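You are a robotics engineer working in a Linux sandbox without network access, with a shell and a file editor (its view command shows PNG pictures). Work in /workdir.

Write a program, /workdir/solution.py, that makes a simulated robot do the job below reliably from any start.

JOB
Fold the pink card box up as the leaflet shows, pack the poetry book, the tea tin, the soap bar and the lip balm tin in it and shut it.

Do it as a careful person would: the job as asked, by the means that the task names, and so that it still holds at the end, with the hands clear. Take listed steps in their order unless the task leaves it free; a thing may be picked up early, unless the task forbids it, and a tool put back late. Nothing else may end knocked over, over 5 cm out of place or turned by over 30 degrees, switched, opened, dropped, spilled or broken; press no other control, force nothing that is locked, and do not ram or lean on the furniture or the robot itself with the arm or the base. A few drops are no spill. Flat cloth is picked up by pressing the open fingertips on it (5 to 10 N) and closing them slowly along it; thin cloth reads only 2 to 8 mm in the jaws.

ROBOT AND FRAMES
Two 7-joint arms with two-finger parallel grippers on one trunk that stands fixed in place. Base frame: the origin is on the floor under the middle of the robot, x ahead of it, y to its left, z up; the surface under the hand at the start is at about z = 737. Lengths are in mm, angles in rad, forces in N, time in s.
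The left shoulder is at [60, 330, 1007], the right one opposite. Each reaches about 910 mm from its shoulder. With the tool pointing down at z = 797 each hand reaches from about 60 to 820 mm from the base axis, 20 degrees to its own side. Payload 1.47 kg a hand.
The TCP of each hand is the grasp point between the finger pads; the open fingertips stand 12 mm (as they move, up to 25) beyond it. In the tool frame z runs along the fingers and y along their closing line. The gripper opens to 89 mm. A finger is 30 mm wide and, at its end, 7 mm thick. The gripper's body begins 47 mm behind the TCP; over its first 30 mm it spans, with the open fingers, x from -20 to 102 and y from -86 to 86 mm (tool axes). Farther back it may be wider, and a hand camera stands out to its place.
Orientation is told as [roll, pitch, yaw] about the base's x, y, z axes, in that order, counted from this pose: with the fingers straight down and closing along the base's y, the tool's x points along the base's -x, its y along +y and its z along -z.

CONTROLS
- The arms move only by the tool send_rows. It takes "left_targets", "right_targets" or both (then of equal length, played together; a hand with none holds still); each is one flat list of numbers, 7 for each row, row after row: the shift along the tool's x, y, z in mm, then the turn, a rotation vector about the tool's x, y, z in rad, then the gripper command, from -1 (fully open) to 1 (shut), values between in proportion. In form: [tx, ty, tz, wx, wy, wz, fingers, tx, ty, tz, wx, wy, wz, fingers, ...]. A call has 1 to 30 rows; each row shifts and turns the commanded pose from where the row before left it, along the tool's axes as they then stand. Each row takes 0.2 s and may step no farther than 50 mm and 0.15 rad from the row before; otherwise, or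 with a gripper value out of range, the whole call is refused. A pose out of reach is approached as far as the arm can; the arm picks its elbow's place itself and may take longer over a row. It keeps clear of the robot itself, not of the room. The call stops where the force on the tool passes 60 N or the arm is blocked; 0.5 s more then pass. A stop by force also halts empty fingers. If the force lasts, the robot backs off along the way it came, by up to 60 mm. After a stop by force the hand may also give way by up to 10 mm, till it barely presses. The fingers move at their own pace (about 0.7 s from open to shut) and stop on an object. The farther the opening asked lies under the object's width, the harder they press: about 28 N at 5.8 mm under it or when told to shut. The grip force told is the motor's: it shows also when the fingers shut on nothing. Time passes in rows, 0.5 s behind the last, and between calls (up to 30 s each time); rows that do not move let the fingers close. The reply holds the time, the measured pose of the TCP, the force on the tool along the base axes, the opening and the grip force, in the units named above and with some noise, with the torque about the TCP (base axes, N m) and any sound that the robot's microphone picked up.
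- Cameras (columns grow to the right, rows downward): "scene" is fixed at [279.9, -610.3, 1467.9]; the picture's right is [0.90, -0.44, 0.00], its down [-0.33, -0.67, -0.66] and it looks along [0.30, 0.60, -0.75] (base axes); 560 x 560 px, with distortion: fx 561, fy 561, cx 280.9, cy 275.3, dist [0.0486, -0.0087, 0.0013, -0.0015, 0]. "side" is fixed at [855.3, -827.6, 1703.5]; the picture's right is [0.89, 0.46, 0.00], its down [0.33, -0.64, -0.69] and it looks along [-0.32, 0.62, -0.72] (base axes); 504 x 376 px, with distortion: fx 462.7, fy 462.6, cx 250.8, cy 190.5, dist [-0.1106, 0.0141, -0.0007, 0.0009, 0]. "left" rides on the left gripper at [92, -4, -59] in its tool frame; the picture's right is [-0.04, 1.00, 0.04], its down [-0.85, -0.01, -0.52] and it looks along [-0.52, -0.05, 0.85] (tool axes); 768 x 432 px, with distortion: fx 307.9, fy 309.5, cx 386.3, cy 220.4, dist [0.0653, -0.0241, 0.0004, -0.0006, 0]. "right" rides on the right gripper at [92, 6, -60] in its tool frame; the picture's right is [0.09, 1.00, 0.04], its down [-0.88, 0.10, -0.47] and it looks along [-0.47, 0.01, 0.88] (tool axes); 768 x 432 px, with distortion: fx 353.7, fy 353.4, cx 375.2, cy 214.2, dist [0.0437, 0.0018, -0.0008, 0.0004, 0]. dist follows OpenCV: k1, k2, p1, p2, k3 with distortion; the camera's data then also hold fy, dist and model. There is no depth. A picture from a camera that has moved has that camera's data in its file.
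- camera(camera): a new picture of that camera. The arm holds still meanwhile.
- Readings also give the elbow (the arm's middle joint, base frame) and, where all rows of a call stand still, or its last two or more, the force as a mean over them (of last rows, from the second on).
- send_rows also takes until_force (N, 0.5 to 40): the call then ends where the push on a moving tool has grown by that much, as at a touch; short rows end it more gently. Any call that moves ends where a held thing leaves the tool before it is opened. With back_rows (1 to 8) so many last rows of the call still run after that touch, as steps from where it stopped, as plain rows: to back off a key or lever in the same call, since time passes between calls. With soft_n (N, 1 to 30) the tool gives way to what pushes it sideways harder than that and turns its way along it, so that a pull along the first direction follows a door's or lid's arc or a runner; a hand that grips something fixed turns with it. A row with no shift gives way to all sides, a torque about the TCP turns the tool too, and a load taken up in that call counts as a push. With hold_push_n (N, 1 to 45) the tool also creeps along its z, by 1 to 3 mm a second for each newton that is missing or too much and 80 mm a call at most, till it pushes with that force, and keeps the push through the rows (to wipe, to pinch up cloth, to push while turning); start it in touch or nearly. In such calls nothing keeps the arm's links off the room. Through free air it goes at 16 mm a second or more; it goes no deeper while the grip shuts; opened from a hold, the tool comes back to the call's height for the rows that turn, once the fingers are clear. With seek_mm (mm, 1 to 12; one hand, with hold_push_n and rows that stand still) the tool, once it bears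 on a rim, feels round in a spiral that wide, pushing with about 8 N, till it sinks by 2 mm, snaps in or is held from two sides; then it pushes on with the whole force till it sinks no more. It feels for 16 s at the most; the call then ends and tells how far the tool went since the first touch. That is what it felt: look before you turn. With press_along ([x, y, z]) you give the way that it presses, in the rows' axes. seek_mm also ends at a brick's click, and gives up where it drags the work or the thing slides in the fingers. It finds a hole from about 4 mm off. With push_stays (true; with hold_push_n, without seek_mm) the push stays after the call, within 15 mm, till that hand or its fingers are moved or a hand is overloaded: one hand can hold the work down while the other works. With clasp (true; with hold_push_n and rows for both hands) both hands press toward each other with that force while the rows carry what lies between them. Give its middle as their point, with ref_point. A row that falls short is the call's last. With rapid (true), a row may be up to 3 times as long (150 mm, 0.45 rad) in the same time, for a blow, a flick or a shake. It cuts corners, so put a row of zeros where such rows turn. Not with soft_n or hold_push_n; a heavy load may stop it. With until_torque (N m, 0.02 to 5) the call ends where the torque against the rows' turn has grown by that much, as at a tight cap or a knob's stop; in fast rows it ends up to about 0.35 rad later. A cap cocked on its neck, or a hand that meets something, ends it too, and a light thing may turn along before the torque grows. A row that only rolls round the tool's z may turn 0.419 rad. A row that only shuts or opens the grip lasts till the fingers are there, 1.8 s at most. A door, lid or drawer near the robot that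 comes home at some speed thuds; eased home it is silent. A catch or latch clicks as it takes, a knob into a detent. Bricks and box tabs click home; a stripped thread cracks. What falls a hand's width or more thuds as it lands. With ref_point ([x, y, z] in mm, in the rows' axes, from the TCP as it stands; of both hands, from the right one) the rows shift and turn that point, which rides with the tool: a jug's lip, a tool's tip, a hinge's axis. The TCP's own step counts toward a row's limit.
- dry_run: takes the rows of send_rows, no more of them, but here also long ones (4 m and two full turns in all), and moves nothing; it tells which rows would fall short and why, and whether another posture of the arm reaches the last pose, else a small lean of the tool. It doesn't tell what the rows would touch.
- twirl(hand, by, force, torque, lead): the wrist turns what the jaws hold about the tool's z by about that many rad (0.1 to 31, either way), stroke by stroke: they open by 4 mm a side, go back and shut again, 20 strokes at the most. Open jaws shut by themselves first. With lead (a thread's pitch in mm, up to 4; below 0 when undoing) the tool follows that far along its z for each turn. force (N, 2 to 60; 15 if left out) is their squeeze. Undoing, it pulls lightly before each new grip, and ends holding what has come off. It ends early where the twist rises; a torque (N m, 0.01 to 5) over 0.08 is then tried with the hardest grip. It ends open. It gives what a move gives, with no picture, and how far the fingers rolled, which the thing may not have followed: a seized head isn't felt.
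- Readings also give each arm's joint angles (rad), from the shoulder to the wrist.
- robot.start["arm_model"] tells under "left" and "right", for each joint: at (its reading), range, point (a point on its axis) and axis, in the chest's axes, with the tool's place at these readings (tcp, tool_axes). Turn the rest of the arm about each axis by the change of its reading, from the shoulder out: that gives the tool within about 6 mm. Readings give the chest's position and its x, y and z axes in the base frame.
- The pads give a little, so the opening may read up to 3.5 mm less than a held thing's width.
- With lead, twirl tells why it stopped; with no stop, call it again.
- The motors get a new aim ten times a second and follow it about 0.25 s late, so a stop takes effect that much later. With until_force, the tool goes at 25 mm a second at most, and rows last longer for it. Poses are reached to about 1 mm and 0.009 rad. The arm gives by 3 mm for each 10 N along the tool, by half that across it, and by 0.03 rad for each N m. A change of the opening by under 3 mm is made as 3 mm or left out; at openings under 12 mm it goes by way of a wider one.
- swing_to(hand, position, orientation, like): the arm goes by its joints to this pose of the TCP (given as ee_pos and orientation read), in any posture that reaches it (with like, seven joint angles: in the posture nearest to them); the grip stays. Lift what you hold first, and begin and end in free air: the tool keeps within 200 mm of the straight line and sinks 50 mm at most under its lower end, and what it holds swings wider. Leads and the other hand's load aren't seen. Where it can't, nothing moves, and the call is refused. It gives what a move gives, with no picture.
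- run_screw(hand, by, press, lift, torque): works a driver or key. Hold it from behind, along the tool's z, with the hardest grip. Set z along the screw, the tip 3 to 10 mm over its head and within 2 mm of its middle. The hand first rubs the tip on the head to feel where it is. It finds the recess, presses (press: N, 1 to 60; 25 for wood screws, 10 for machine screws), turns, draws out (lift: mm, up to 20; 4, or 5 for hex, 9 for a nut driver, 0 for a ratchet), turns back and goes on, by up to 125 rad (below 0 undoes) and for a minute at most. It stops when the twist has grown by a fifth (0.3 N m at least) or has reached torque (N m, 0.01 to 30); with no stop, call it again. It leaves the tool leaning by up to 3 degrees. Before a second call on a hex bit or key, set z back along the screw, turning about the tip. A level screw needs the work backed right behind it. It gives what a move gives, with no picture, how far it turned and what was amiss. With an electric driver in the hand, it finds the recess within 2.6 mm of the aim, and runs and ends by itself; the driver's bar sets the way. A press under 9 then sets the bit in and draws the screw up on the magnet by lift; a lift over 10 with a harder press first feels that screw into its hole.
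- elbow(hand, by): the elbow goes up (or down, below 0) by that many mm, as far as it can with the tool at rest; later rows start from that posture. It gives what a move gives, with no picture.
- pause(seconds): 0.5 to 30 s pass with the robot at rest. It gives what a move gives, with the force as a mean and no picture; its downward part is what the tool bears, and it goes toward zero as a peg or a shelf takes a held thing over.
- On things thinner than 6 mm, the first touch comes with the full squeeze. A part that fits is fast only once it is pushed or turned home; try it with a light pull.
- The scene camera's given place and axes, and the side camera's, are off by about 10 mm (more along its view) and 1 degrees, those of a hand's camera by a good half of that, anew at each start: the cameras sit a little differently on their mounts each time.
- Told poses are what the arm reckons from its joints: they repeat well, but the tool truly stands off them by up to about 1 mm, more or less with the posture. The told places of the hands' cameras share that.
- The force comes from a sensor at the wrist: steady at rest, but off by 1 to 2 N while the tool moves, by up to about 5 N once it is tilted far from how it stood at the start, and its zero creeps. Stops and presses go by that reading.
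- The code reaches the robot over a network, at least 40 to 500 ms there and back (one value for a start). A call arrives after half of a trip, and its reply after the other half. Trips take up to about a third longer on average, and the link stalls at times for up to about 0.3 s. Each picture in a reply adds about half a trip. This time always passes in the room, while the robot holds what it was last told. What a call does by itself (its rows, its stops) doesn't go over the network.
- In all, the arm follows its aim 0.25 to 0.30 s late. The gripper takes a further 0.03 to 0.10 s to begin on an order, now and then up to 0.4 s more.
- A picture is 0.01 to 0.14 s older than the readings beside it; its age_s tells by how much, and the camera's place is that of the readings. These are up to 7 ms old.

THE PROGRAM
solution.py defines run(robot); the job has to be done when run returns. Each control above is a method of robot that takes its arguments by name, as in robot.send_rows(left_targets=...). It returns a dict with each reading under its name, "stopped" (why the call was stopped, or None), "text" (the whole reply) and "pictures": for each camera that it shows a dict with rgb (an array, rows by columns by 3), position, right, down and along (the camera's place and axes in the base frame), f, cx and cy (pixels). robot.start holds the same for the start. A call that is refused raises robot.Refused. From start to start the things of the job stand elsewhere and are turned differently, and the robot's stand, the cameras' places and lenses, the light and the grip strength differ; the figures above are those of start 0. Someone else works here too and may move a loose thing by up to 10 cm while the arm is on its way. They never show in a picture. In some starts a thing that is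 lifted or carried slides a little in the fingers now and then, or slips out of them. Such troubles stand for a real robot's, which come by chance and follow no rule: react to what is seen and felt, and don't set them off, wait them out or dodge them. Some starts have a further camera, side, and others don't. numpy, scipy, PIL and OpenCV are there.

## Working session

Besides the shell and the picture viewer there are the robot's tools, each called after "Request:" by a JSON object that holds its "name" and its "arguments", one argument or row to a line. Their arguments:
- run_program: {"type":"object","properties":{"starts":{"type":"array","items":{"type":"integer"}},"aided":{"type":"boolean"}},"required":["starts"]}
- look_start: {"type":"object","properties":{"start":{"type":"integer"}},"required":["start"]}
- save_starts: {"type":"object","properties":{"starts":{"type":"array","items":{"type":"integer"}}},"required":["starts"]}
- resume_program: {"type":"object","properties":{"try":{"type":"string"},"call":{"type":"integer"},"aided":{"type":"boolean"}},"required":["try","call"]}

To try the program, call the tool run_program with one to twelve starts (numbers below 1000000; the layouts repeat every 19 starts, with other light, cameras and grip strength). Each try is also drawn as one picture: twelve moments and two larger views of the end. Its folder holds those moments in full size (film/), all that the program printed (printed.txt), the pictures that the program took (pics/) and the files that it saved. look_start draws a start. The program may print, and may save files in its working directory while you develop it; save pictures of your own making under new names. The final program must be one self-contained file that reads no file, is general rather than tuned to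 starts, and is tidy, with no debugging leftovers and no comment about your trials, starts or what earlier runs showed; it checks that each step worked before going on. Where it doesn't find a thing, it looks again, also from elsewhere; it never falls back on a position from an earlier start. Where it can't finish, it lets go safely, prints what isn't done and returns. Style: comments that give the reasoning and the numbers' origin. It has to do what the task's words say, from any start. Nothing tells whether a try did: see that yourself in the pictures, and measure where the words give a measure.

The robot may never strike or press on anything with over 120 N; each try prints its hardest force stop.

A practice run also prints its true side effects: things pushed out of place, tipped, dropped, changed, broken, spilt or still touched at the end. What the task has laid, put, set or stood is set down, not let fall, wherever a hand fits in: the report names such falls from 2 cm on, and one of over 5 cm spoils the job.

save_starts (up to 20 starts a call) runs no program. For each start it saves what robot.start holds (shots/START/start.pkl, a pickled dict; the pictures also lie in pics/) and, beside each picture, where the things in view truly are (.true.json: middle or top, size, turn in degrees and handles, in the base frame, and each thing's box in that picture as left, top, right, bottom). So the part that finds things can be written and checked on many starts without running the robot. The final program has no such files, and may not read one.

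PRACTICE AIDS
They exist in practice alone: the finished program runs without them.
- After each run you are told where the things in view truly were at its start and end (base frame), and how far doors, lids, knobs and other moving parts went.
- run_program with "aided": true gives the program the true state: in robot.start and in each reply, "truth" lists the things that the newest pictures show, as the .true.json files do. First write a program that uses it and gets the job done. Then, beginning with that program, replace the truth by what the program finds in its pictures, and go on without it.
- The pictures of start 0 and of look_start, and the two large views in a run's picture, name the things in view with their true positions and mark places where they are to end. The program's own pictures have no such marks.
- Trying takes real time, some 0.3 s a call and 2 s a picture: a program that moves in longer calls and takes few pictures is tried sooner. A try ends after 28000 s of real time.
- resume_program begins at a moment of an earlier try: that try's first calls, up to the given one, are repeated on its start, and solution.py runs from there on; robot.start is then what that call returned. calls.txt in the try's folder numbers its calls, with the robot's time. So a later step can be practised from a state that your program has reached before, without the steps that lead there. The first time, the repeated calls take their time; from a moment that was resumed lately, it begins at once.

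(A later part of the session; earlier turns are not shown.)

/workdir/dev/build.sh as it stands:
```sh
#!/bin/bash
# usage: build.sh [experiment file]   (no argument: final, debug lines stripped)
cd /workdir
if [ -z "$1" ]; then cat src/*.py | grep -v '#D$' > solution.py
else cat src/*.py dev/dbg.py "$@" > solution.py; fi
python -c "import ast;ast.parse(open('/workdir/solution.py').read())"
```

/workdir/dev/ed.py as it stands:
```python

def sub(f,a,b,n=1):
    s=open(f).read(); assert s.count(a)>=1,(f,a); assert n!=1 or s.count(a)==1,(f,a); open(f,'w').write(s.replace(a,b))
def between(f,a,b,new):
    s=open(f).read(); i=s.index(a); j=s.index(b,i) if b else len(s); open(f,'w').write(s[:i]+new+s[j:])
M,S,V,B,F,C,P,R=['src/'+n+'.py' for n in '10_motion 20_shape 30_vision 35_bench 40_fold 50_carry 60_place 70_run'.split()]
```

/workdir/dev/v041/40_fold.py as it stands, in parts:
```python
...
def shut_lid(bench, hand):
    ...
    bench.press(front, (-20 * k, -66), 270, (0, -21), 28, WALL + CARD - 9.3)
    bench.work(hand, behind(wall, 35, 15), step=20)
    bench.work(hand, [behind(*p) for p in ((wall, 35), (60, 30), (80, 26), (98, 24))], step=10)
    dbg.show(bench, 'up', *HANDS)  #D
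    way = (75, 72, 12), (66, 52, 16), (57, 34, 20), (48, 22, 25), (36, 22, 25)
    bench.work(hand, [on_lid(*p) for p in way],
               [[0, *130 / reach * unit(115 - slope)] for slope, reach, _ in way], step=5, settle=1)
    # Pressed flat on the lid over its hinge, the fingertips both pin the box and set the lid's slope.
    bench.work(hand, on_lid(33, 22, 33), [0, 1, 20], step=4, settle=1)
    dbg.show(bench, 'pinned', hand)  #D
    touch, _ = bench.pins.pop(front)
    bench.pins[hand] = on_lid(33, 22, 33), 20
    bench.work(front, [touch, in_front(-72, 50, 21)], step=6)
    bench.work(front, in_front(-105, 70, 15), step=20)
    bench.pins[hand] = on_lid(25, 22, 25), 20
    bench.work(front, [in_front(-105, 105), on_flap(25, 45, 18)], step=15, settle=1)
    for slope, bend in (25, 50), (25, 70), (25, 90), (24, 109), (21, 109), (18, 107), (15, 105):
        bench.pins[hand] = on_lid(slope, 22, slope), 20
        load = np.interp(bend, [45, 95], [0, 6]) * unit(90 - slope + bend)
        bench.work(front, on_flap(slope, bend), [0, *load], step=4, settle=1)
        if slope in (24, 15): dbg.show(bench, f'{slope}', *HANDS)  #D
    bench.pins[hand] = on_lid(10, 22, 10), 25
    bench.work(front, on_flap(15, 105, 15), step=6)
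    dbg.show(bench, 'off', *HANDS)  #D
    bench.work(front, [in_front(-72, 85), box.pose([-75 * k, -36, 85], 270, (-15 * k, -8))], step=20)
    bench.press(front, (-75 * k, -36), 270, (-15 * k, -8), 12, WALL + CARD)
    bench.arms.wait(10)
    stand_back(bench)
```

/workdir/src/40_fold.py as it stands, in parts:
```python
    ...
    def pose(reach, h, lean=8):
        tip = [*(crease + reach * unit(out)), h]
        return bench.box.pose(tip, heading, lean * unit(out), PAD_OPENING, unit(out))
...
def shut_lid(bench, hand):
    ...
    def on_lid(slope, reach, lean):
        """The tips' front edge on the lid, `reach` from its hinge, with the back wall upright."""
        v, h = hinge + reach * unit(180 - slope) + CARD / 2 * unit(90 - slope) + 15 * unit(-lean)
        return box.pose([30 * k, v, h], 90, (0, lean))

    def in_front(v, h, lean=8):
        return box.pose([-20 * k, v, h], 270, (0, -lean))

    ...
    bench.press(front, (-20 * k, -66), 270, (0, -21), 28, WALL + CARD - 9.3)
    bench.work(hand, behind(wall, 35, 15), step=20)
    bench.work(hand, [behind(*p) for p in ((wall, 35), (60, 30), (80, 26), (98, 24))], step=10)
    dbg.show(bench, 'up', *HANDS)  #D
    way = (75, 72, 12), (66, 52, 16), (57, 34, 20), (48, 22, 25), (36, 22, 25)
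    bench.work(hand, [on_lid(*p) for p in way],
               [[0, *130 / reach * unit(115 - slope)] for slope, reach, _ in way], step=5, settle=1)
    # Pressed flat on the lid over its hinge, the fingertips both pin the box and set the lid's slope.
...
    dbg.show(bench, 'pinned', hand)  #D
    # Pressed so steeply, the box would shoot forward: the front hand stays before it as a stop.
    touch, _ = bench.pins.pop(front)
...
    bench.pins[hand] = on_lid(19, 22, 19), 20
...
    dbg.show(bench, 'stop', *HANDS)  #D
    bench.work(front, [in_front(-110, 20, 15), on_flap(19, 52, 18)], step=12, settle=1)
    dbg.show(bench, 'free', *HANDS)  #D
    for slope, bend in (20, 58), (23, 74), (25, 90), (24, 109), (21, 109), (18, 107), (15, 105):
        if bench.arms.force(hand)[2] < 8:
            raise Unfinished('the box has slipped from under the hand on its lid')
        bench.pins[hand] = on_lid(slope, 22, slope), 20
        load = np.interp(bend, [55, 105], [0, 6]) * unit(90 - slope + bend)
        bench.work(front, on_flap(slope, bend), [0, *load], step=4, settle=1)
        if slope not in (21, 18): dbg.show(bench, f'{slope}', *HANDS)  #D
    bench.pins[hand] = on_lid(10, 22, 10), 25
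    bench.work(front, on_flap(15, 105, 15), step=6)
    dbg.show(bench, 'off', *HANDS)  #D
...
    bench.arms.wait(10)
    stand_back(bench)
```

Request:
{"name": "resume_program", "arguments": {
  "try": "048_start1054",
  "call": 374,
  "aided": true
}}

```text
start 1054: the program ran to its end; ended at 948 s after 32 calls; force stops 0; side effects: none; picture: runs/050_start1054/film.png
truly, at the start (base frame, mm): pink card box middle [478.0, 36.0, 751.0], turned -98.0 degrees; poetry book middle [620.0, -207.0, 757.0], turned -53.0 degrees; pink card box inside top [479.0, 36.0, 752.0], turned -98.0 degrees; tea tin middle [326.0, 286.0, 759.0], turned -152.0 degrees; soap bar middle [502.0, 250.0, 758.0], turned -95.0 degrees; lip balm tin middle [502.0, -308.0, 759.0], turned -51.0 degrees; pink card box right front ear middle [383.0, -81.0, 751.0], turned to -0.0 degrees (shut 90.0, open 0.0); pink card box right side middle [461.0, -91.0, 751.0], turned to 0.0 degrees (shut 90.0, open 0.0); pink card box left front ear middle [418.0, 173.0, 751.0], turned to -0.0 degrees (shut 90.0, open 0.0); pink card box left side middle [495.0, 163.0, 751.0], turned to 0.0 degrees (shut 90.0, open 0.0); pink card box front wall middle [403.0, 46.0, 751.0], turned to -0.0 degrees (shut 90.0, open 0.0); pink card box wall top middle [378.0, 49.0, 751.0], turned to -0.0 degrees (shut 90.0, open 0.0); pink card box right back ear middle [535.0, -101.0, 751.0], turned to 0.0 degrees (shut 90.0, open 0.0); pink card box inner wall middle [354.0, 53.0, 751.0], turned to -0.0 degrees (shut 90.0, open 0.0); pink card box left back ear middle [569.0, 152.0, 751.0], turned to 0.0 degrees (shut 90.0, open 0.0); pink card box back wall middle [553.0, 26.0, 751.0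], turned to -0.0 degrees (shut 90.0, open 0.0)
truly, at the end (base frame, mm): pink card box middle [394.0, 32.0, 751.0], turned -91.0 degrees; poetry book middle [399.0, 15.0, 760.0], turned 90.0 degrees; pink card box inside top [396.0, 32.0, 752.0], turned -91.0 degrees; tea tin middle [399.0, 57.0, 762.0], turned 90.0 degrees; soap bar middle [400.0, 101.0, 761.0], turned 89.0 degrees; lip balm tin middle [396.0, -31.0, 762.0], turned 33.0 degrees; pink card box right lid wing middle [398.0, -68.0, 776.0], turned to 96.1 degrees (shut 90.0, open 0.0); pink card box left lid wing middle [402.0, 133.0, 776.0], turned to 93.2 degrees (shut 90.0, open 0.0); pink card box right side middle [393.0, -74.0, 773.0], turned to 90.7 degrees (shut 90.0, open 0.0); pink card box left side middle [396.0, 139.0, 773.0], turned to 90.0 degrees (shut 90.0, open 0.0); pink card box right back ear middle [444.0, -50.0, 772.0], turned to 89.4 degrees (shut 90.0, open 0.0); pink card box left back ear middle [447.0, 114.0, 772.0], turned to 89.4 degrees (shut 90.0, open 0.0); pink card box right front ear middle [342.0, -46.0, 772.0], turned to 89.6 degrees (shut 90.0, open 0.0); pink card box left front ear middle [345.0, 113.0, 772.0], turned to 89.5 degrees (shut 90.0, open 0.0); pink card box lid middle [401.0, 32.0, 791.0], turned to 95.7 degrees (shut 90.0, open 0.0); pink card box back wall middle [450.0, 31.0, 773.0], turned to 87.3 degrees (shut 90.0, open 0.0)
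truly, parts that move: pink card box right front ear turns from 90 (shut) to 0 (open) degrees: -0 at the start, -56.7 to 162.1 on the way, 89.6 at the end; pink card box right side turns from 90 (shut) to 0 (open) degrees: 0 at the start, 0 to 154 on the way, 90.7 at the end; pink card box left front ear turns from 90 (shut) to 0 (open) degrees: -0 at the start, -45.7 to 153.3 on the way, 89.5 at the end; pink card box left side turns from 90 (shut) to 0 (open) degrees: 0 at the start, 0 to 150.8 on the way, 90 at the end; pink card box front wall turns from 90 (shut) to 0 (open) degrees: -0 at the start, -0 to 90.7 on the way, 89.4 at the end; pink card box wall top turns from 90 (shut) to 0 (open) degrees: -0 at the start, -0 to 98.9 on the way, 94.8 at the end; pink card box right back ear turns from 90 (shut) to 0 (open) degrees: 0 at the start, -56.7 to 154.9 on the way, 89.4 at the end; pink card box inner wall turns from 90 (shut) to 0 (open) degrees: -0 at the start, -1.1 to 106.3 on the way, 84.2 at the end
```

```bash
cd /workdir && cut -c1-190 runs/050*/log.txt
```

```text
== [0] 862s shut the lid
[5] press r tip[ 19.4 -66.5 42.2] F[-0.2 0.8 26.5] w0.0 FW=89 IW=84 LFE=90 LS=90 LF=58 RBE=87 RFE=90 RS=91 WT=95 box[ 0.2 -0.3 3.3] -91 0
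[7] up l tip[-30.4 46.8 118.1] F[0.3 2.7 0. ] w0.0 r tip[ 19.4 -67.8 41.9] F[ 0.9 -2.2 27.8] w0.0 BW=91 LLW=93 L=14 box[ 0.2 -0.3 5.3] -91 2
[9] pinned l tip[-30.5 49. 48.7] F[ 1. 5.3 18.2] w0.0 LBE=91 L=57 box[ 0.2 -0.3 3.3] -91 0
[11] stop l tip[-31.4 50. 46. ] F[ 1. 5.3 14.5] w0.0 r tip[ 20. -72.2 13.5] F[ 0.3 -2.3 0.2] w0.0 L=70 box[ 0.3 -3.3 3.3] -90 0
[12] free l tip[-31.3 48.1 45.8] F[-0.4 4.6 15.1] w0.0 r tip[ 20. -88.9 75.8] F[ 0.9 0.2 -0.2] w0.0 box[ 1.3 -5.3 3.3] -90 0
[13] 20 l tip[-31.3 47.9 45.7] F[-0.1 4.1 15.4] w0.0 r tip[ 19.5 -76.3 60.6] F[ 0.9 -0.7 0.5] w0.0 LF=62 box[ 1.3 -5.3 3.3] -90 0
[14] 23 l tip[-31.4 48. 45.9] F[ 1.2 5.6 13.9] w0.0 r tip[ 20.4 -69.6 61.5] F[ 1.2 -3. 1.3] w0.0 LF=79 box[ 1.3 -5.3 3.3] -90 0
[15] 25 l tip[-31.4 48.2 46. ] F[-0.1 6.6 16.1] w0.0 r tip[ 20. -62.3 62.7] F[ 1.3 -4.6 1.3] w0.0 L=67 LF=99 RLW=96 box[ 1.3 -5.3 3.3] -90 0
[16] 24 l tip[-31.4 48.3 45.9] F[ 0.1 9.6 15.1] w0.0 r tip[ 19.7 -54.6 61.3] F[ 1.1 -6.6 1. ] w0.0 LF=121 box[ 1.3 -5.3 3.3] -90 0
[19] 15 l tip[-31.4 47.9 46.1] F[ 0.2 9.8 17.5] w0.0 r tip[ 20.2 -57.9 47.4] F[ 2.5 -9. 3.7] w0.0 L=73 LF=115 box[ 1.3 -5.3 3.3] -89 0
[20] off l tip[-31.6 47.5 46. ] F[-0.9 3.3 23.9] w0.0 r tip[ 19.6 -72.6 46.3] F[ 0.8 0.4 -0.3] w0.0 L=80 LF=97 box[ 1.3 -5.3 3.3] -89 0
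[23] press r tip[ 75.9 -36.2 47.8] F[1.4 2. 9.6] w0.0 L=91 LF=89 box[ 1.3 -5.3 3.3] -90 0
  [29] elbow right 147 z1265 j[-1.  -0.6  1.2  2.2  0.6  1.3  1.6] 945.3
  [30] TEXT right hand out of reach, approached as far as the arm can: row 1
  [30] elbow right 61 z1298 j[-0.6 -0.3  0.9  2.2  0.2  1.1  1.9] 946.8
[32] seen v01 0.98 err[-1.3 0.9] 0.1
STATE BW=87 FW=89 IW=84 LBE=89 LFE=90 LLW=93 LS=90 L=96 LF=84 RBE=89 RFE=90 RLW=96 RS=91 WT=95
```

```bash
cd /workdir && python - <<'EOF'
exec(open('/workdir/dev/ed.py').read())
sub(F,"on_lid(33, 22, 33)","on_lid(30, 22, 30)",2)
sub(F,"[touch, in_front(-71, 40, 21), in_front(-71, 15, 21)], step=4)","[touch] + [in_front(*p, 21) for p in ((-74, 38), (-73, 32), (-70, 25))], step=4)")
sub(F,"in_front(-71, 13, 21), spin=3","in_front(-70, 13, 21), spin=3")
sub(F,"box.pose([-75 * k, -36, 85], 270, (-15 * k, -8))","box.pose([-75 * k, -39, 85], 270, (-15 * k, -6))")
sub(F,"(-75 * k, -36), 270, (-15 * k, -8), 12","(-75 * k, -39), 270, (-15 * k, -6), 12")
EOF
sed -n '/^def shut_lid/,$p' src/40_fold.py | tail -42; dev/build.sh dev/none.py
```

```text
        way = 180 - slope + bend
        return in_front(*(hinge + LID * unit(180 - slope) + (CARD / 2 + off) * unit(way - 90)
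                          + np.interp(bend, [55, 105], [28, 22]) * unit(way) - 15 * unit(8)))

    wall = bench.bends['back wall']
    bench.withdraw(200)
    bench.fly({hand: box.pose([100 * k, -30, 200]), front: box.pose([-150 * k, -60, 150], 270)})
    bench.fly({hand: behind(wall, -60, 15), front: in_front(-66, 90, 21)})
    bench.press(front, (-20 * k, -66), 270, (0, -21), 28, WALL + CARD - 9.3)
    bench.work(hand, behind(wall, 35, 15), step=20)
    bench.work(hand, [behind(*p) for p in ((wall, 35), (60, 30), (80, 26), (98, 24))], step=10)
    dbg.show(bench, 'up', *HANDS)  #D
    way = (75, 72, 12), (66, 52, 16), (57, 34, 20), (48, 22, 25), (36, 22, 25)
    bench.work(hand, [on_lid(*p) for p in way],
               [[0, *130 / reach * unit(115 - slope)] for slope, reach, _ in way], step=5, settle=1)
    # Pressed flat on the lid over its hinge, the fingertips both pin the box and set the lid's slope.
    bench.work(hand, on_lid(30, 22, 30), [0, 1, 20], step=4, settle=1)
    dbg.show(bench, 'pinned', hand)  #D
    # Pressed so steeply, the box would shoot forward: the front hand stays before it as a stop.
    touch, _ = bench.pins.pop(front)
    bench.pins[hand] = on_lid(30, 22, 30), 20
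    bench.work(front, [touch] + [in_front(*p, 21) for p in ((-74, 38), (-73, 32), (-70, 25))], step=4)
    bench.pins[hand] = on_lid(19, 22, 19), 20
    bench.work(front, in_front(-70, 13, 21), spin=3, settle=1)
    dbg.show(bench, 'stop', *HANDS)  #D
    bench.work(front, [in_front(-110, 20, 15), on_flap(19, 52, 18)], step=12, settle=1)
    dbg.show(bench, 'free', *HANDS)  #D
    for slope, bend in (20, 58), (23, 74), (25, 90), (24, 109), (21, 109), (18, 107), (15, 105):
        if bench.arms.force(hand)[2] < 8:
            raise Unfinished('the box has slipped from under the hand on its lid')
        bench.pins[hand] = on_lid(slope, 22, slope), 20
        load = np.interp(bend, [55, 105], [0, 6]) * unit(90 - slope + bend)
        bench.work(front, on_flap(slope, bend), [0, *load], step=4, settle=1)
        if slope not in (21, 18): dbg.show(bench, f'{slope}', *HANDS)  #D
    bench.pins[hand] = on_lid(10, 22, 10), 25
    bench.work(front, on_flap(15, 105, 15), step=6)
    dbg.show(bench, 'off', *HANDS)  #D
    bench.work(front, [in_front(-72, 85), box.pose([-75 * k, -39, 85], 270, (-15 * k, -6))], step=20)
    bench.press(front, (-75 * k, -39), 270, (-15 * k, -6), 12, WALL + CARD)
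    bench.arms.wait(10)
    stand_back(bench)
```

Request:
{"name": "run_program", "arguments": {
  "starts": [1058,1059,1060,1061,1062,1063],
  "aided": true
}}

```text
start 1058: the program ran to its end; ended at 591 s after 270 calls; force stops 0; side effects: none; picture: runs/051_start1058/film.png
truly, at the start (base frame, mm): pink card box middle [549.0, -23.0, 748.0], turned -60.0 degrees; poetry book middle [538.0, 226.0, 755.0], turned -14.0 degrees; pink card box inside top [551.0, -22.0, 750.0], turned -60.0 degrees; tea tin middle [629.0, 256.0, 756.0], turned 122.0 degrees; soap bar middle [538.0, -250.0, 755.0], turned -36.0 degrees; lip balm tin middle [666.0, -191.0, 755.0], turned 126.0 degrees; pink card box left side middle [485.0, 88.0, 748.0], turned to 0.0 degrees (shut 90.0, open 0.0); pink card box left back ear middle [551.0, 125.0, 748.0], turned to 0.0 degrees (shut 90.0, open 0.0); pink card box left front ear middle [418.0, 49.0, 748.0], turned to -0.0 degrees (shut 90.0, open 0.0); pink card box left lid wing middle [620.0, 153.0, 748.0], turned to 0.0 degrees (shut 90.0, open 0.0); pink card box inner wall middle [441.0, -85.0, 748.0], turned to -0.0 degrees (shut 90.0, open 0.0); pink card box back wall middle [615.0, 15.0, 748.0], turned to -0.0 degrees (shut 90.0, open 0.0); pink card box right front ear middle [546.0, -173.0, 748.0], turned to -0.0 degrees (shut 90.0, open 0.0); pink card box wall top middle [462.0, -73.0, 748.0], turned to -0.0 degrees (shut 90.0, open 0.0); pink card box front wall middle [484.0, -61.0, 748.0], turned to -0.0 degrees (shut 90.0, open 0.0); pink card box lid middle [676.0, 50.0, 748.0], turned to -0.0 degrees (shut 90.0, open 0.0)
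truly, at the end (base frame, mm): pink card box middle [399.0, 36.0, 748.0], turned -87.0 degrees; poetry book middle [533.0, 277.0, 755.0], turned -14.0 degrees; pink card box inside top [400.0, 36.0, 750.0], turned -87.0 degrees; tea tin middle [629.0, 256.0, 756.0], turned 122.0 degrees; soap bar middle [538.0, -250.0, 755.0], turned -36.0 degrees; lip balm tin middle [666.0, -191.0, 755.0], turned 126.0 degrees; pink card box left side middle [392.0, 142.0, 770.0], turned to 90.9 degrees (shut 90.0, open 0.0); pink card box right side middle [405.0, -72.0, 770.0], turned to 86.1 degrees (shut 90.0, open 0.0); pink card box right back ear middle [456.0, -45.0, 771.0], turned to 86.4 degrees (shut 90.0, open 0.0); pink card box left back ear middle [446.0, 121.0, 769.0], turned to 86.1 degrees (shut 90.0, open 0.0); pink card box right front ear middle [349.0, -49.0, 772.0], turned to 81.3 degrees (shut 90.0, open 0.0); pink card box left front ear middle [342.0, 112.0, 769.0], turned to 87.1 degrees (shut 90.0, open 0.0); pink card box left lid wing middle [540.0, 162.0, 748.0], turned to 0.0 degrees (shut 90.0, open 0.0); pink card box right lid wing middle [554.0, -72.0, 748.0], turned to 0.0 degrees (shut 90.0, open 0.0); pink card box inner wall middle [329.0, 32.0, 795.0], turned to 46.7 degrees (shut 90.0, open 0.0); pink card box back wall middle [474.0, 40.0, 748.0], turned to 0.0 degrees (shut 90.0, open 0.0)
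truly, parts that move: pink card box left side turns from 90 (shut) to 0 (open) degrees: 0 at the start, 0 to 155.2 on the way, 90.9 at the end; pink card box left back ear turns from 90 (shut) to 0 (open) degrees: 0 at the start, -60.9 to 151.6 on the way, 86.1 at the end; pink card box left front ear turns from 90 (shut) to 0 (open) degrees: -0 at the start, -61 to 152.9 on the way, 87.1 at the end; pink card box left lid wing turns from 90 (shut) to 0 (open) degrees: 0 at the start, 0 to 0 on the way, 0 at the end; pink card box inner wall turns from 90 (shut) to 0 (open) degrees: -0 at the start, -1.2 to 83.5 on the way, 46.7 at the end; pink card box back wall turns from 90 (shut) to 0 (open) degrees: -0 at the start, -0 to -0 on the way, 0 at the end; pink card box right front ear turns from 90 (shut) to 0 (open) degrees: -0 at the start, -53.7 to 152 on the way, 81.3 at the end; pink card box wall top turns from 90 (shut) to 0 (open) degrees: -0 at the start, -2.4 to 97.2 on the way, 57 at the end
Gave up, as the inner wall does not lie against the front wall. Not done: roll the inner wall in, fold the back wall up, fold the right wing, fold the left wing, fold the flap, set the box on its floor, pack the soap bar, pack the tea tin, pack the poetry book, pack the lip balm tin, shut the lid

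start 1059: the program ran to its end; ended at 970 s after 442 calls; force stops 0; side effects: none; picture: runs/051_start1059/film.png
truly, at the start (base frame, mm): pink card box middle [434.0, 17.0, 733.0], turned -95.0 degrees; poetry book middle [488.0, -271.0, 740.0], turned -93.0 degrees; pink card box inside top [435.0, 17.0, 735.0], turned -95.0 degrees; tea tin middle [659.0, 208.0, 740.0], turned 95.0 degrees; soap bar middle [429.0, 266.0, 740.0], turned -145.0 degrees; lip balm tin middle [322.0, -209.0, 740.0], turned -20.0 degrees; pink card box left side middle [445.0, 145.0, 733.0], turned to 0.0 degrees (shut 90.0, open 0.0); pink card box right side middle [422.0, -110.0, 733.0], turned to 0.0 degrees (shut 90.0, open 0.0); pink card box left front ear middle [368.0, 152.0, 733.0], turned to -0.0 degrees (shut 90.0, open 0.0); pink card box right back ear middle [497.0, -117.0, 733.0], turned to 0.0 degrees (shut 90.0, open 0.0); pink card box left back ear middle [520.0, 138.0, 733.0], turned to 0.0 degrees (shut 90.0, open 0.0); pink card box right front ear middle [345.0, -103.0, 733.0], turned to -0.0 degrees (shut 90.0, open 0.0); pink card box right lid wing middle [571.0, -113.0, 733.0], turned to 0.0 degrees (shut 90.0, open 0.0); pink card box front wall middle [358.0, 24.0, 733.0], turned to -0.0 degrees (shut 90.0, open 0.0); pink card box left lid wing middle [592.0, 121.0, 733.0], turned to 0.0 degrees (shut 90.0, open 0.0); pink card box wall top middle [334.0, 27.0, 733.0], turned to -0.0 degrees (shut 90.0, open 0.0)
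truly, at the end (base frame, mm): pink card box middle [429.0, 27.0, 733.0], turned -96.0 degrees; poetry book middle [450.0, 1.0, 743.0], turned -96.0 degrees; pink card box inside top [431.0, 27.0, 735.0], turned -96.0 degrees; tea tin middle [436.0, 52.0, 743.0], turned 84.0 degrees; soap bar middle [458.0, 90.0, 743.0], turned 84.0 degrees; lip balm tin middle [457.0, -48.0, 743.0], turned 37.0 degrees; pink card box inner wall middle [356.0, 35.0, 773.0], turned to 59.1 degrees (shut 90.0, open 0.0); pink card box left front ear middle [386.0, 112.0, 754.0], turned to 86.9 degrees (shut 90.0, open 0.0); pink card box wall top middle [339.0, 37.0, 758.0], turned to 56.8 degrees (shut 90.0, open 0.0); pink card box right front ear middle [369.0, -47.0, 756.0], turned to 86.6 degrees (shut 90.0, open 0.0); pink card box right lid wing middle [504.0, -82.0, 813.0], turned to 93.2 degrees (shut 90.0, open 0.0); pink card box right side middle [418.0, -79.0, 755.0], turned to 87.7 degrees (shut 90.0, open 0.0); pink card box left side middle [441.0, 133.0, 755.0], turned to 90.3 degrees (shut 90.0, open 0.0); pink card box front wall middle [357.0, 35.0, 744.0], turned to 30.4 degrees (shut 90.0, open 0.0); pink card box lid flap middle [535.0, 16.0, 870.0], turned to 36.7 degrees (shut 90.0, open 0.0); pink card box left lid wing middle [526.0, 119.0, 813.0], turned to 93.1 degrees (shut 90.0, open 0.0)
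truly, parts that move: pink card box left side turns from 90 (shut) to 0 (open) degrees: 0 at the start, 0 to 155.3 on the way, 90.3 at the end; pink card box right side turns from 90 (shut) to 0 (open) degrees: 0 at the start, 0 to 153.4 on the way, 87.7 at the end; pink card box left front ear turns from 90 (shut) to 0 (open) degrees: -0 at the start, -61.3 to 152.7 on the way, 86.9 at the end; pink card box right back ear turns from 90 (shut) to 0 (open) degrees: 0 at the start, -55 to 159.3 on the way, 82.4 at the end; pink card box left back ear turns from 90 (shut) to 0 (open) degrees: 0 at the start, -61.3 to 152 on the way, 85.8 at the end; pink card box right front ear turns from 90 (shut) to 0 (open) degrees: -0 at the start, -55 to 152.6 on the way, 86.6 at the end; pink card box right lid wing turns from 90 (shut) to 0 (open) degrees: 0 at the start, 0 to 158.5 on the way, 93.2 at the end; pink card box front wall turns from 90 (shut) to 0 (open) degrees: -0 at the start, -0 to 90.9 on the way, 30.4 at the end
Gave up, as the box does not look as it should. Not done: shut the lid

start 1060: the program ran to its end; ended at 904 s after 395 calls; force stops 0; side effects: none; picture: runs/051_start1060/film.png
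truly, at the start (base frame, mm): pink card box middle [525.0, 21.0, 744.0], turned -93.0 degrees; poetry book middle [435.0, 258.0, 750.0], turned 151.0 degrees; pink card box inside top [526.0, 21.0, 745.0], turned -93.0 degrees; tea tin middle [629.0, -237.0, 751.0], turned -144.0 degrees; soap bar middle [463.0, -213.0, 752.0], turned 84.0 degrees; lip balm tin middle [664.0, 220.0, 751.0], turned 99.0 degrees; pink card box right front ear middle [441.0, -103.0, 744.0], turned to -0.0 degrees (shut 90.0, open 0.0); pink card box right side middle [518.0, -107.0, 744.0], turned to 0.0 degrees (shut 90.0, open 0.0); pink card box right back ear middle [593.0, -111.0, 744.0], turned to 0.0 degrees (shut 90.0, open 0.0); pink card box front wall middle [449.0, 24.0, 744.0], turned to -0.0 degrees (shut 90.0, open 0.0); pink card box wall top middle [424.0, 25.0, 744.0], turned to -0.0 degrees (shut 90.0, open 0.0); pink card box inner wall middle [400.0, 27.0, 744.0], turned to -0.0 degrees (shut 90.0, open 0.0); pink card box left front ear middle [453.0, 152.0, 744.0], turned to -0.0 degrees (shut 90.0, open 0.0); pink card box back wall middle [600.0, 17.0, 744.0], turned to -0.0 degrees (shut 90.0, open 0.0); pink card box right lid wing middle [667.0, -104.0, 744.0], turned to 0.0 degrees (shut 90.0, open 0.0); pink card box left side middle [531.0, 149.0, 744.0], turned to 0.0 degrees (shut 90.0, open 0.0)
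truly, at the end (base frame, mm): pink card box middle [413.0, 51.0, 744.0], turned -86.0 degrees; poetry book middle [424.0, 35.0, 753.0], turned 94.0 degrees; tea tin middle [415.0, 74.0, 754.0], turned -86.0 degrees; soap bar middle [413.0, 120.0, 755.0], turned -86.0 degrees; lip balm tin middle [422.0, -17.0, 754.0], turned 22.0 degrees; pink card box right lid wing middle [425.0, -50.0, 772.0], turned to 91.3 degrees (shut 90.0, open 0.0); pink card box left lid wing middle [412.0, 153.0, 772.0], turned to 92.5 degrees (shut 90.0, open 0.0); pink card box right side middle [420.0, -55.0, 765.0], turned to 90.6 degrees (shut 90.0, open 0.0); pink card box left side middle [407.0, 157.0, 765.0], turned to 90.2 degrees (shut 90.0, open 0.0); pink card box right back ear middle [470.0, -27.0, 765.0], turned to 89.4 degrees (shut 90.0, open 0.0); pink card box left back ear middle [459.0, 136.0, 765.0], turned to 89.3 degrees (shut 90.0, open 0.0); pink card box right front ear middle [368.0, -31.0, 765.0], turned to 89.6 degrees (shut 90.0, open 0.0); pink card box left front ear middle [358.0, 127.0, 765.0], turned to 89.5 degrees (shut 90.0, open 0.0); pink card box lid middle [421.0, 52.0, 787.0], turned to 92.6 degrees (shut 90.0, open 0.0); pink card box back wall middle [469.0, 55.0, 765.0], turned to 87.0 degrees (shut 90.0, open 0.0); pink card box wall top middle [363.0, 48.0, 787.0], turned to 94.8 degrees (shut 90.0, open 0.0)
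truly, parts that move: pink card box right front ear turns from 90 (shut) to 0 (open) degrees: -0 at the start, -52 to 152.5 on the way, 89.6 at the end; pink card box right side turns from 90 (shut) to 0 (open) degrees: 0 at the start, 0 to 152.5 on the way, 90.6 at the end; pink card box right back ear turns from 90 (shut) to 0 (open) degrees: 0 at the start, -51.9 to 151.5 on the way, 89.4 at the end; pink card box front wall turns from 90 (shut) to 0 (open) degrees: -0 at the start, -0.1 to 90.7 on the way, 89.4 at the end; pink card box wall top turns from 90 (shut) to 0 (open) degrees: -0 at the start, -1.5 to 98.7 on the way, 94.8 at the end; pink card box inner wall turns from 90 (shut) to 0 (open) degrees: -0 at the start, -1.1 to 108.6 on the way, 84.2 at the end; pink card box left front ear turns from 90 (shut) to 0 (open) degrees: -0 at the start, -57.9 to 152.9 on the way, 89.5 at the end; pink card box back wall turns from 90 (shut) to 0 (open) degrees: -0 at the start, -0 to 90.6 on the way, 87 at the end
The box is folded, packed and shut.

start 1061: the program ran to its end; ended at 878 s after 420 calls; force stops 0; side effects: none; picture: runs/051_start1061/film.png
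truly, at the start (base frame, mm): pink card box middle [410.0, -15.0, 748.0], turned -97.0 degrees; poetry book middle [679.0, 282.0, 755.0], turned -56.0 degrees; pink card box inside top [411.0, -15.0, 749.0], turned -97.0 degrees; tea tin middle [362.0, -319.0, 755.0], turned -170.0 degrees; soap bar middle [491.0, -261.0, 756.0], turned 80.0 degrees; lip balm tin middle [614.0, 164.0, 755.0], turned -125.0 degrees; pink card box right back ear middle [469.0, -151.0, 748.0], turned to 0.0 degrees (shut 90.0, open 0.0); pink card box left side middle [425.0, 112.0, 748.0], turned to 0.0 degrees (shut 90.0, open 0.0); pink card box right side middle [394.0, -142.0, 748.0], turned to 0.0 degrees (shut 90.0, open 0.0); pink card box left back ear middle [500.0, 103.0, 748.0], turned to 0.0 degrees (shut 90.0, open 0.0); pink card box left front ear middle [348.0, 121.0, 748.0], turned to -0.0 degrees (shut 90.0, open 0.0); pink card box right lid wing middle [543.0, -150.0, 748.0], turned to 0.0 degrees (shut 90.0, open 0.0); pink card box right front ear middle [317.0, -133.0, 748.0], turned to -0.0 degrees (shut 90.0, open 0.0); pink card box left lid wing middle [572.0, 83.0, 748.0], turned to 0.0 degrees (shut 90.0, open 0.0); small bulb middle [428.0, -412.0, 773.0], turned -119.0 degrees; pink card box back wall middle [485.0, -24.0, 748.0], turned to -0.0 degrees (shut 90.0, open 0.0)
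truly, at the end (base frame, mm): pink card box middle [399.0, -30.0, 748.0], turned -93.0 degrees; poetry book middle [407.0, -51.0, 758.0], turned 85.0 degrees; pink card box inside top [400.0, -30.0, 749.0], turned -93.0 degrees; tea tin middle [410.0, -6.0, 758.0], turned -93.0 degrees; soap bar middle [403.0, 40.0, 759.0], turned -93.0 degrees; lip balm tin middle [399.0, -93.0, 758.0], turned -152.0 degrees; pink card box right lid wing middle [398.0, -132.0, 777.0], turned to 91.7 degrees (shut 90.0, open 0.0); pink card box left lid wing middle [408.0, 71.0, 777.0], turned to 92.5 degrees (shut 90.0, open 0.0); pink card box right side middle [393.0, -136.0, 769.0], turned to 90.4 degrees (shut 90.0, open 0.0); pink card box left side middle [404.0, 76.0, 769.0], turned to 89.7 degrees (shut 90.0, open 0.0); pink card box right back ear middle [446.0, -114.0, 769.0], turned to 89.3 degrees (shut 90.0, open 0.0); pink card box left back ear middle [454.0, 49.0, 769.0], turned to 89.3 degrees (shut 90.0, open 0.0); pink card box right front ear middle [344.0, -107.0, 769.0], turned to 89.5 degrees (shut 90.0, open 0.0); pink card box left front ear middle [352.0, 52.0, 769.0], turned to 89.5 degrees (shut 90.0, open 0.0); pink card box lid middle [406.0, -30.0, 793.0], turned to 90.8 degrees (shut 90.0, open 0.0); pink card box back wall middle [454.0, -33.0, 769.0], turned to 86.8 degrees (shut 90.0, open 0.0)
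truly, parts that move: pink card box right back ear turns from 90 (shut) to 0 (open) degrees: 0 at the start, -43.6 to 151.6 on the way, 89.3 at the end; pink card box left side turns from 90 (shut) to 0 (open) degrees: 0 at the start, 0 to 149.2 on the way, 89.7 at the end; pink card box right side turns from 90 (shut) to 0 (open) degrees: 0 at the start, 0 to 150.3 on the way, 90.4 at the end; pink card box left back ear turns from 90 (shut) to 0 (open) degrees: 0 at the start, -39.3 to 151.8 on the way, 89.3 at the end; pink card box left front ear turns from 90 (shut) to 0 (open) degrees: -0 at the start, -39.4 to 153 on the way, 89.5 at the end; pink card box right lid wing turns from 90 (shut) to 0 (open) degrees: 0 at the start, 0 to 155.9 on the way, 91.7 at the end; pink card box right front ear turns from 90 (shut) to 0 (open) degrees: -0 at the start, -43.6 to 151.8 on the way, 89.5 at the end; pink card box left lid wing turns from 90 (shut) to 0 (open) degrees: 0 at the start, 0 to 157.7 on the way, 92.5 at the end
The box is folded, packed and shut.

start 1062: the program ran to its end; ended at 561 s after 252 calls; force stops 0; side effects: none; picture: runs/051_start1062/film.png
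truly, at the start (base frame, mm): pink card box middle [496.0, 6.0, 735.0], turned -76.0 degrees; poetry book middle [474.0, 285.0, 742.0], turned 43.0 degrees; pink card box inside top [497.0, 6.0, 737.0], turned -76.0 degrees; tea tin middle [437.0, -294.0, 743.0], turned -135.0 degrees; soap bar middle [406.0, 245.0, 743.0], turned -167.0 degrees; lip balm tin middle [561.0, -242.0, 742.0], turned -43.0 degrees; pink card box right front ear middle [452.0, -137.0, 735.0], turned to -0.0 degrees (shut 90.0, open 0.0); pink card box right side middle [527.0, -119.0, 735.0], turned to 0.0 degrees (shut 90.0, open 0.0); pink card box left side middle [464.0, 130.0, 735.0], turned to 0.0 degrees (shut 90.0, open 0.0); pink card box left front ear middle [389.0, 111.0, 735.0], turned to -0.0 degrees (shut 90.0, open 0.0); pink card box wall top middle [398.0, -19.0, 735.0], turned to -0.0 degrees (shut 90.0, open 0.0); pink card box front wall middle [422.0, -13.0, 735.0], turned to -0.0 degrees (shut 90.0, open 0.0); pink card box inner wall middle [375.0, -25.0, 735.0], turned to -0.0 degrees (shut 90.0, open 0.0); pink card box left back ear middle [537.0, 148.0, 735.0], turned to 0.0 degrees (shut 90.0, open 0.0); pink card box right back ear middle [600.0, -100.0, 735.0], turned to 0.0 degrees (shut 90.0, open 0.0); pink card box back wall middle [569.0, 24.0, 735.0], turned to -0.0 degrees (shut 90.0, open 0.0)
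truly, at the end (base frame, mm): pink card box middle [388.0, 16.0, 735.0], turned -87.0 degrees; poetry book middle [474.0, 285.0, 742.0], turned 43.0 degrees; pink card box inside top [390.0, 16.0, 737.0], turned -87.0 degrees; tea tin middle [437.0, -294.0, 743.0], turned -135.0 degrees; soap bar middle [406.0, 245.0, 743.0], turned -167.0 degrees; lip balm tin middle [561.0, -242.0, 742.0], turned -43.0 degrees; pink card box left side middle [382.0, 122.0, 757.0], turned to 89.0 degrees (shut 90.0, open 0.0); pink card box right side middle [395.0, -91.0, 757.0], turned to 88.4 degrees (shut 90.0, open 0.0); pink card box left back ear middle [436.0, 101.0, 757.0], turned to 85.8 degrees (shut 90.0, open 0.0); pink card box right back ear middle [446.0, -64.0, 757.0], turned to 85.0 degrees (shut 90.0, open 0.0); pink card box left front ear middle [332.0, 92.0, 757.0], turned to 87.7 degrees (shut 90.0, open 0.0); pink card box right front ear middle [340.0, -67.0, 757.0], turned to 85.1 degrees (shut 90.0, open 0.0); pink card box left lid wing middle [530.0, 141.0, 735.0], turned to 0.0 degrees (shut 90.0, open 0.0); pink card box right lid wing middle [544.0, -93.0, 735.0], turned to 0.0 degrees (shut 90.0, open 0.0); pink card box inner wall middle [320.0, 12.0, 783.0], turned to 65.4 degrees (shut 90.0, open 0.0); pink card box back wall middle [464.0, 20.0, 735.0], turned to 0.0 degrees (shut 90.0, open 0.0)
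truly, parts that move: pink card box right front ear turns from 90 (shut) to 0 (open) degrees: -0 at the start, -51.2 to 150.9 on the way, 85.1 at the end; pink card box right side turns from 90 (shut) to 0 (open) degrees: 0 at the start, 0 to 152.3 on the way, 88.4 at the end; pink card box left side turns from 90 (shut) to 0 (open) degrees: 0 at the start, 0 to 151.6 on the way, 89 at the end; pink card box left front ear turns from 90 (shut) to 0 (open) degrees: -0 at the start, -48.4 to 154.1 on the way, 87.7 at the end; pink card box wall top turns from 90 (shut) to 0 (open) degrees: -0 at the start, -0.4 to 70.3 on the way, 37.1 at the end; pink card box front wall turns from 90 (shut) to 0 (open) degrees: -0 at the start, -0 to 90.8 on the way, 43.4 at the end; pink card box inner wall turns from 90 (shut) to 0 (open) degrees: -0 at the start, -0.2 to 118 on the way, 65.4 at the end; pink card box left back ear turns from 90 (shut) to 0 (open) degrees: 0 at the start, -48.3 to 151 on the way, 85.8 at the end
Gave up, as the inner wall does not lie against the front wall. Not done: roll the inner wall in, fold the back wall up, fold the right wing, fold the left wing, fold the flap, set the box on its floor, pack the soap bar, pack the tea tin, pack the poetry book, pack the lip balm tin, shut the lid

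start 1063: the program ran to its end; ended at 998 s after 492 calls; force stops 0; side effects: none; picture: runs/051_start1063/film.png
truly, at the start (base frame, mm): pink card box middle [474.0, 68.0, 749.0], turned 156.0 degrees; poetry book middle [353.0, 274.0, 757.0], turned -130.0 degrees; pink card box inside top [473.0, 66.0, 750.0], turned 156.0 degrees; tea tin middle [607.0, -157.0, 757.0], turned -115.0 degrees; soap bar middle [435.0, -212.0, 756.0], turned 70.0 degrees; lip balm tin middle [340.0, 378.0, 756.0], turned -46.0 degrees; pink card box right front ear middle [389.0, 191.0, 749.0], turned to -0.0 degrees (shut 90.0, open 0.0); pink card box inner wall middle [525.0, 182.0, 749.0], turned to -0.0 degrees (shut 90.0, open 0.0); pink card box wall top middle [515.0, 160.0, 749.0], turned to -0.0 degrees (shut 90.0, open 0.0); pink card box front wall middle [505.0, 137.0, 749.0], turned to -0.0 degrees (shut 90.0, open 0.0); pink card box lid flap middle [387.0, -126.0, 749.0], turned to 0.0 degrees (shut 90.0, open 0.0); pink card box lid middle [414.0, -66.0, 749.0], turned to -0.0 degrees (shut 90.0, open 0.0); pink card box right side middle [357.0, 120.0, 749.0], turned to 0.0 degrees (shut 90.0, open 0.0); pink card box right lid wing middle [306.0, -20.0, 749.0], turned to 0.0 degrees (shut 90.0, open 0.0); pink card box back wall middle [443.0, -1.0, 749.0], turned to -0.0 degrees (shut 90.0, open 0.0); pink card box left lid wing middle [520.0, -116.0, 749.0], turned to 0.0 degrees (shut 90.0, open 0.0)
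truly, at the end (base frame, mm): pink card box middle [373.0, 91.0, 749.0], turned -83.0 degrees; poetry book middle [381.0, 71.0, 760.0], turned -83.0 degrees; pink card box inside top [375.0, 92.0, 750.0], turned -83.0 degrees; tea tin middle [376.0, 114.0, 760.0], turned -84.0 degrees; soap bar middle [370.0, 157.0, 759.0], turned -84.0 degrees; lip balm tin middle [385.0, 30.0, 759.0], turned -125.0 degrees; pink card box right lid wing middle [390.0, -9.0, 777.0], turned to 92.9 degrees (shut 90.0, open 0.0); pink card box left lid wing middle [367.0, 193.0, 777.0], turned to 90.9 degrees (shut 90.0, open 0.0); pink card box right side middle [386.0, -15.0, 771.0], turned to 89.5 degrees (shut 90.0, open 0.0); pink card box left side middle [361.0, 197.0, 771.0], turned to 90.2 degrees (shut 90.0, open 0.0); pink card box right back ear middle [433.0, 15.0, 770.0], turned to 89.3 degrees (shut 90.0, open 0.0); pink card box left back ear middle [415.0, 179.0, 770.0], turned to 89.3 degrees (shut 90.0, open 0.0); pink card box right front ear middle [332.0, 7.0, 771.0], turned to 89.5 degrees (shut 90.0, open 0.0); pink card box left front ear middle [314.0, 164.0, 770.0], turned to 89.5 degrees (shut 90.0, open 0.0); pink card box lid middle [381.0, 92.0, 792.0], turned to 92.9 degrees (shut 90.0, open 0.0); pink card box back wall middle [428.0, 98.0, 771.0], turned to 87.0 degrees (shut 90.0, open 0.0)
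truly, parts that move: pink card box right front ear turns from 90 (shut) to 0 (open) degrees: -0 at the start, -48.9 to 153.4 on the way, 89.5 at the end; pink card box inner wall turns from 90 (shut) to 0 (open) degrees: -0 at the start, -0 to 109.4 on the way, 90.5 at the end; pink card box wall top turns from 90 (shut) to 0 (open) degrees: -0 at the start, -0 to 97.4 on the way, 88.5 at the end; pink card box front wall turns from 90 (shut) to 0 (open) degrees: -0 at the start, -0 to 90.7 on the way, 89.3 at the end; pink card box lid flap turns from 90 (shut) to 0 (open) degrees: 0 at the start, 0 to 110.7 on the way, 86.5 at the end; pink card box lid turns from 90 (shut) to 0 (open) degrees: -0 at the start, -0 to 92.9 on the way, 92.9 at the end; pink card box right side turns from 90 (shut) to 0 (open) degrees: 0 at the start, 0 to 151.7 on the way, 89.5 at the end; pink card box right lid wing turns from 90 (shut) to 0 (open) degrees: 0 at the start, 0 to 158 on the way, 92.9 at the end
The box is folded, packed and shut.
```

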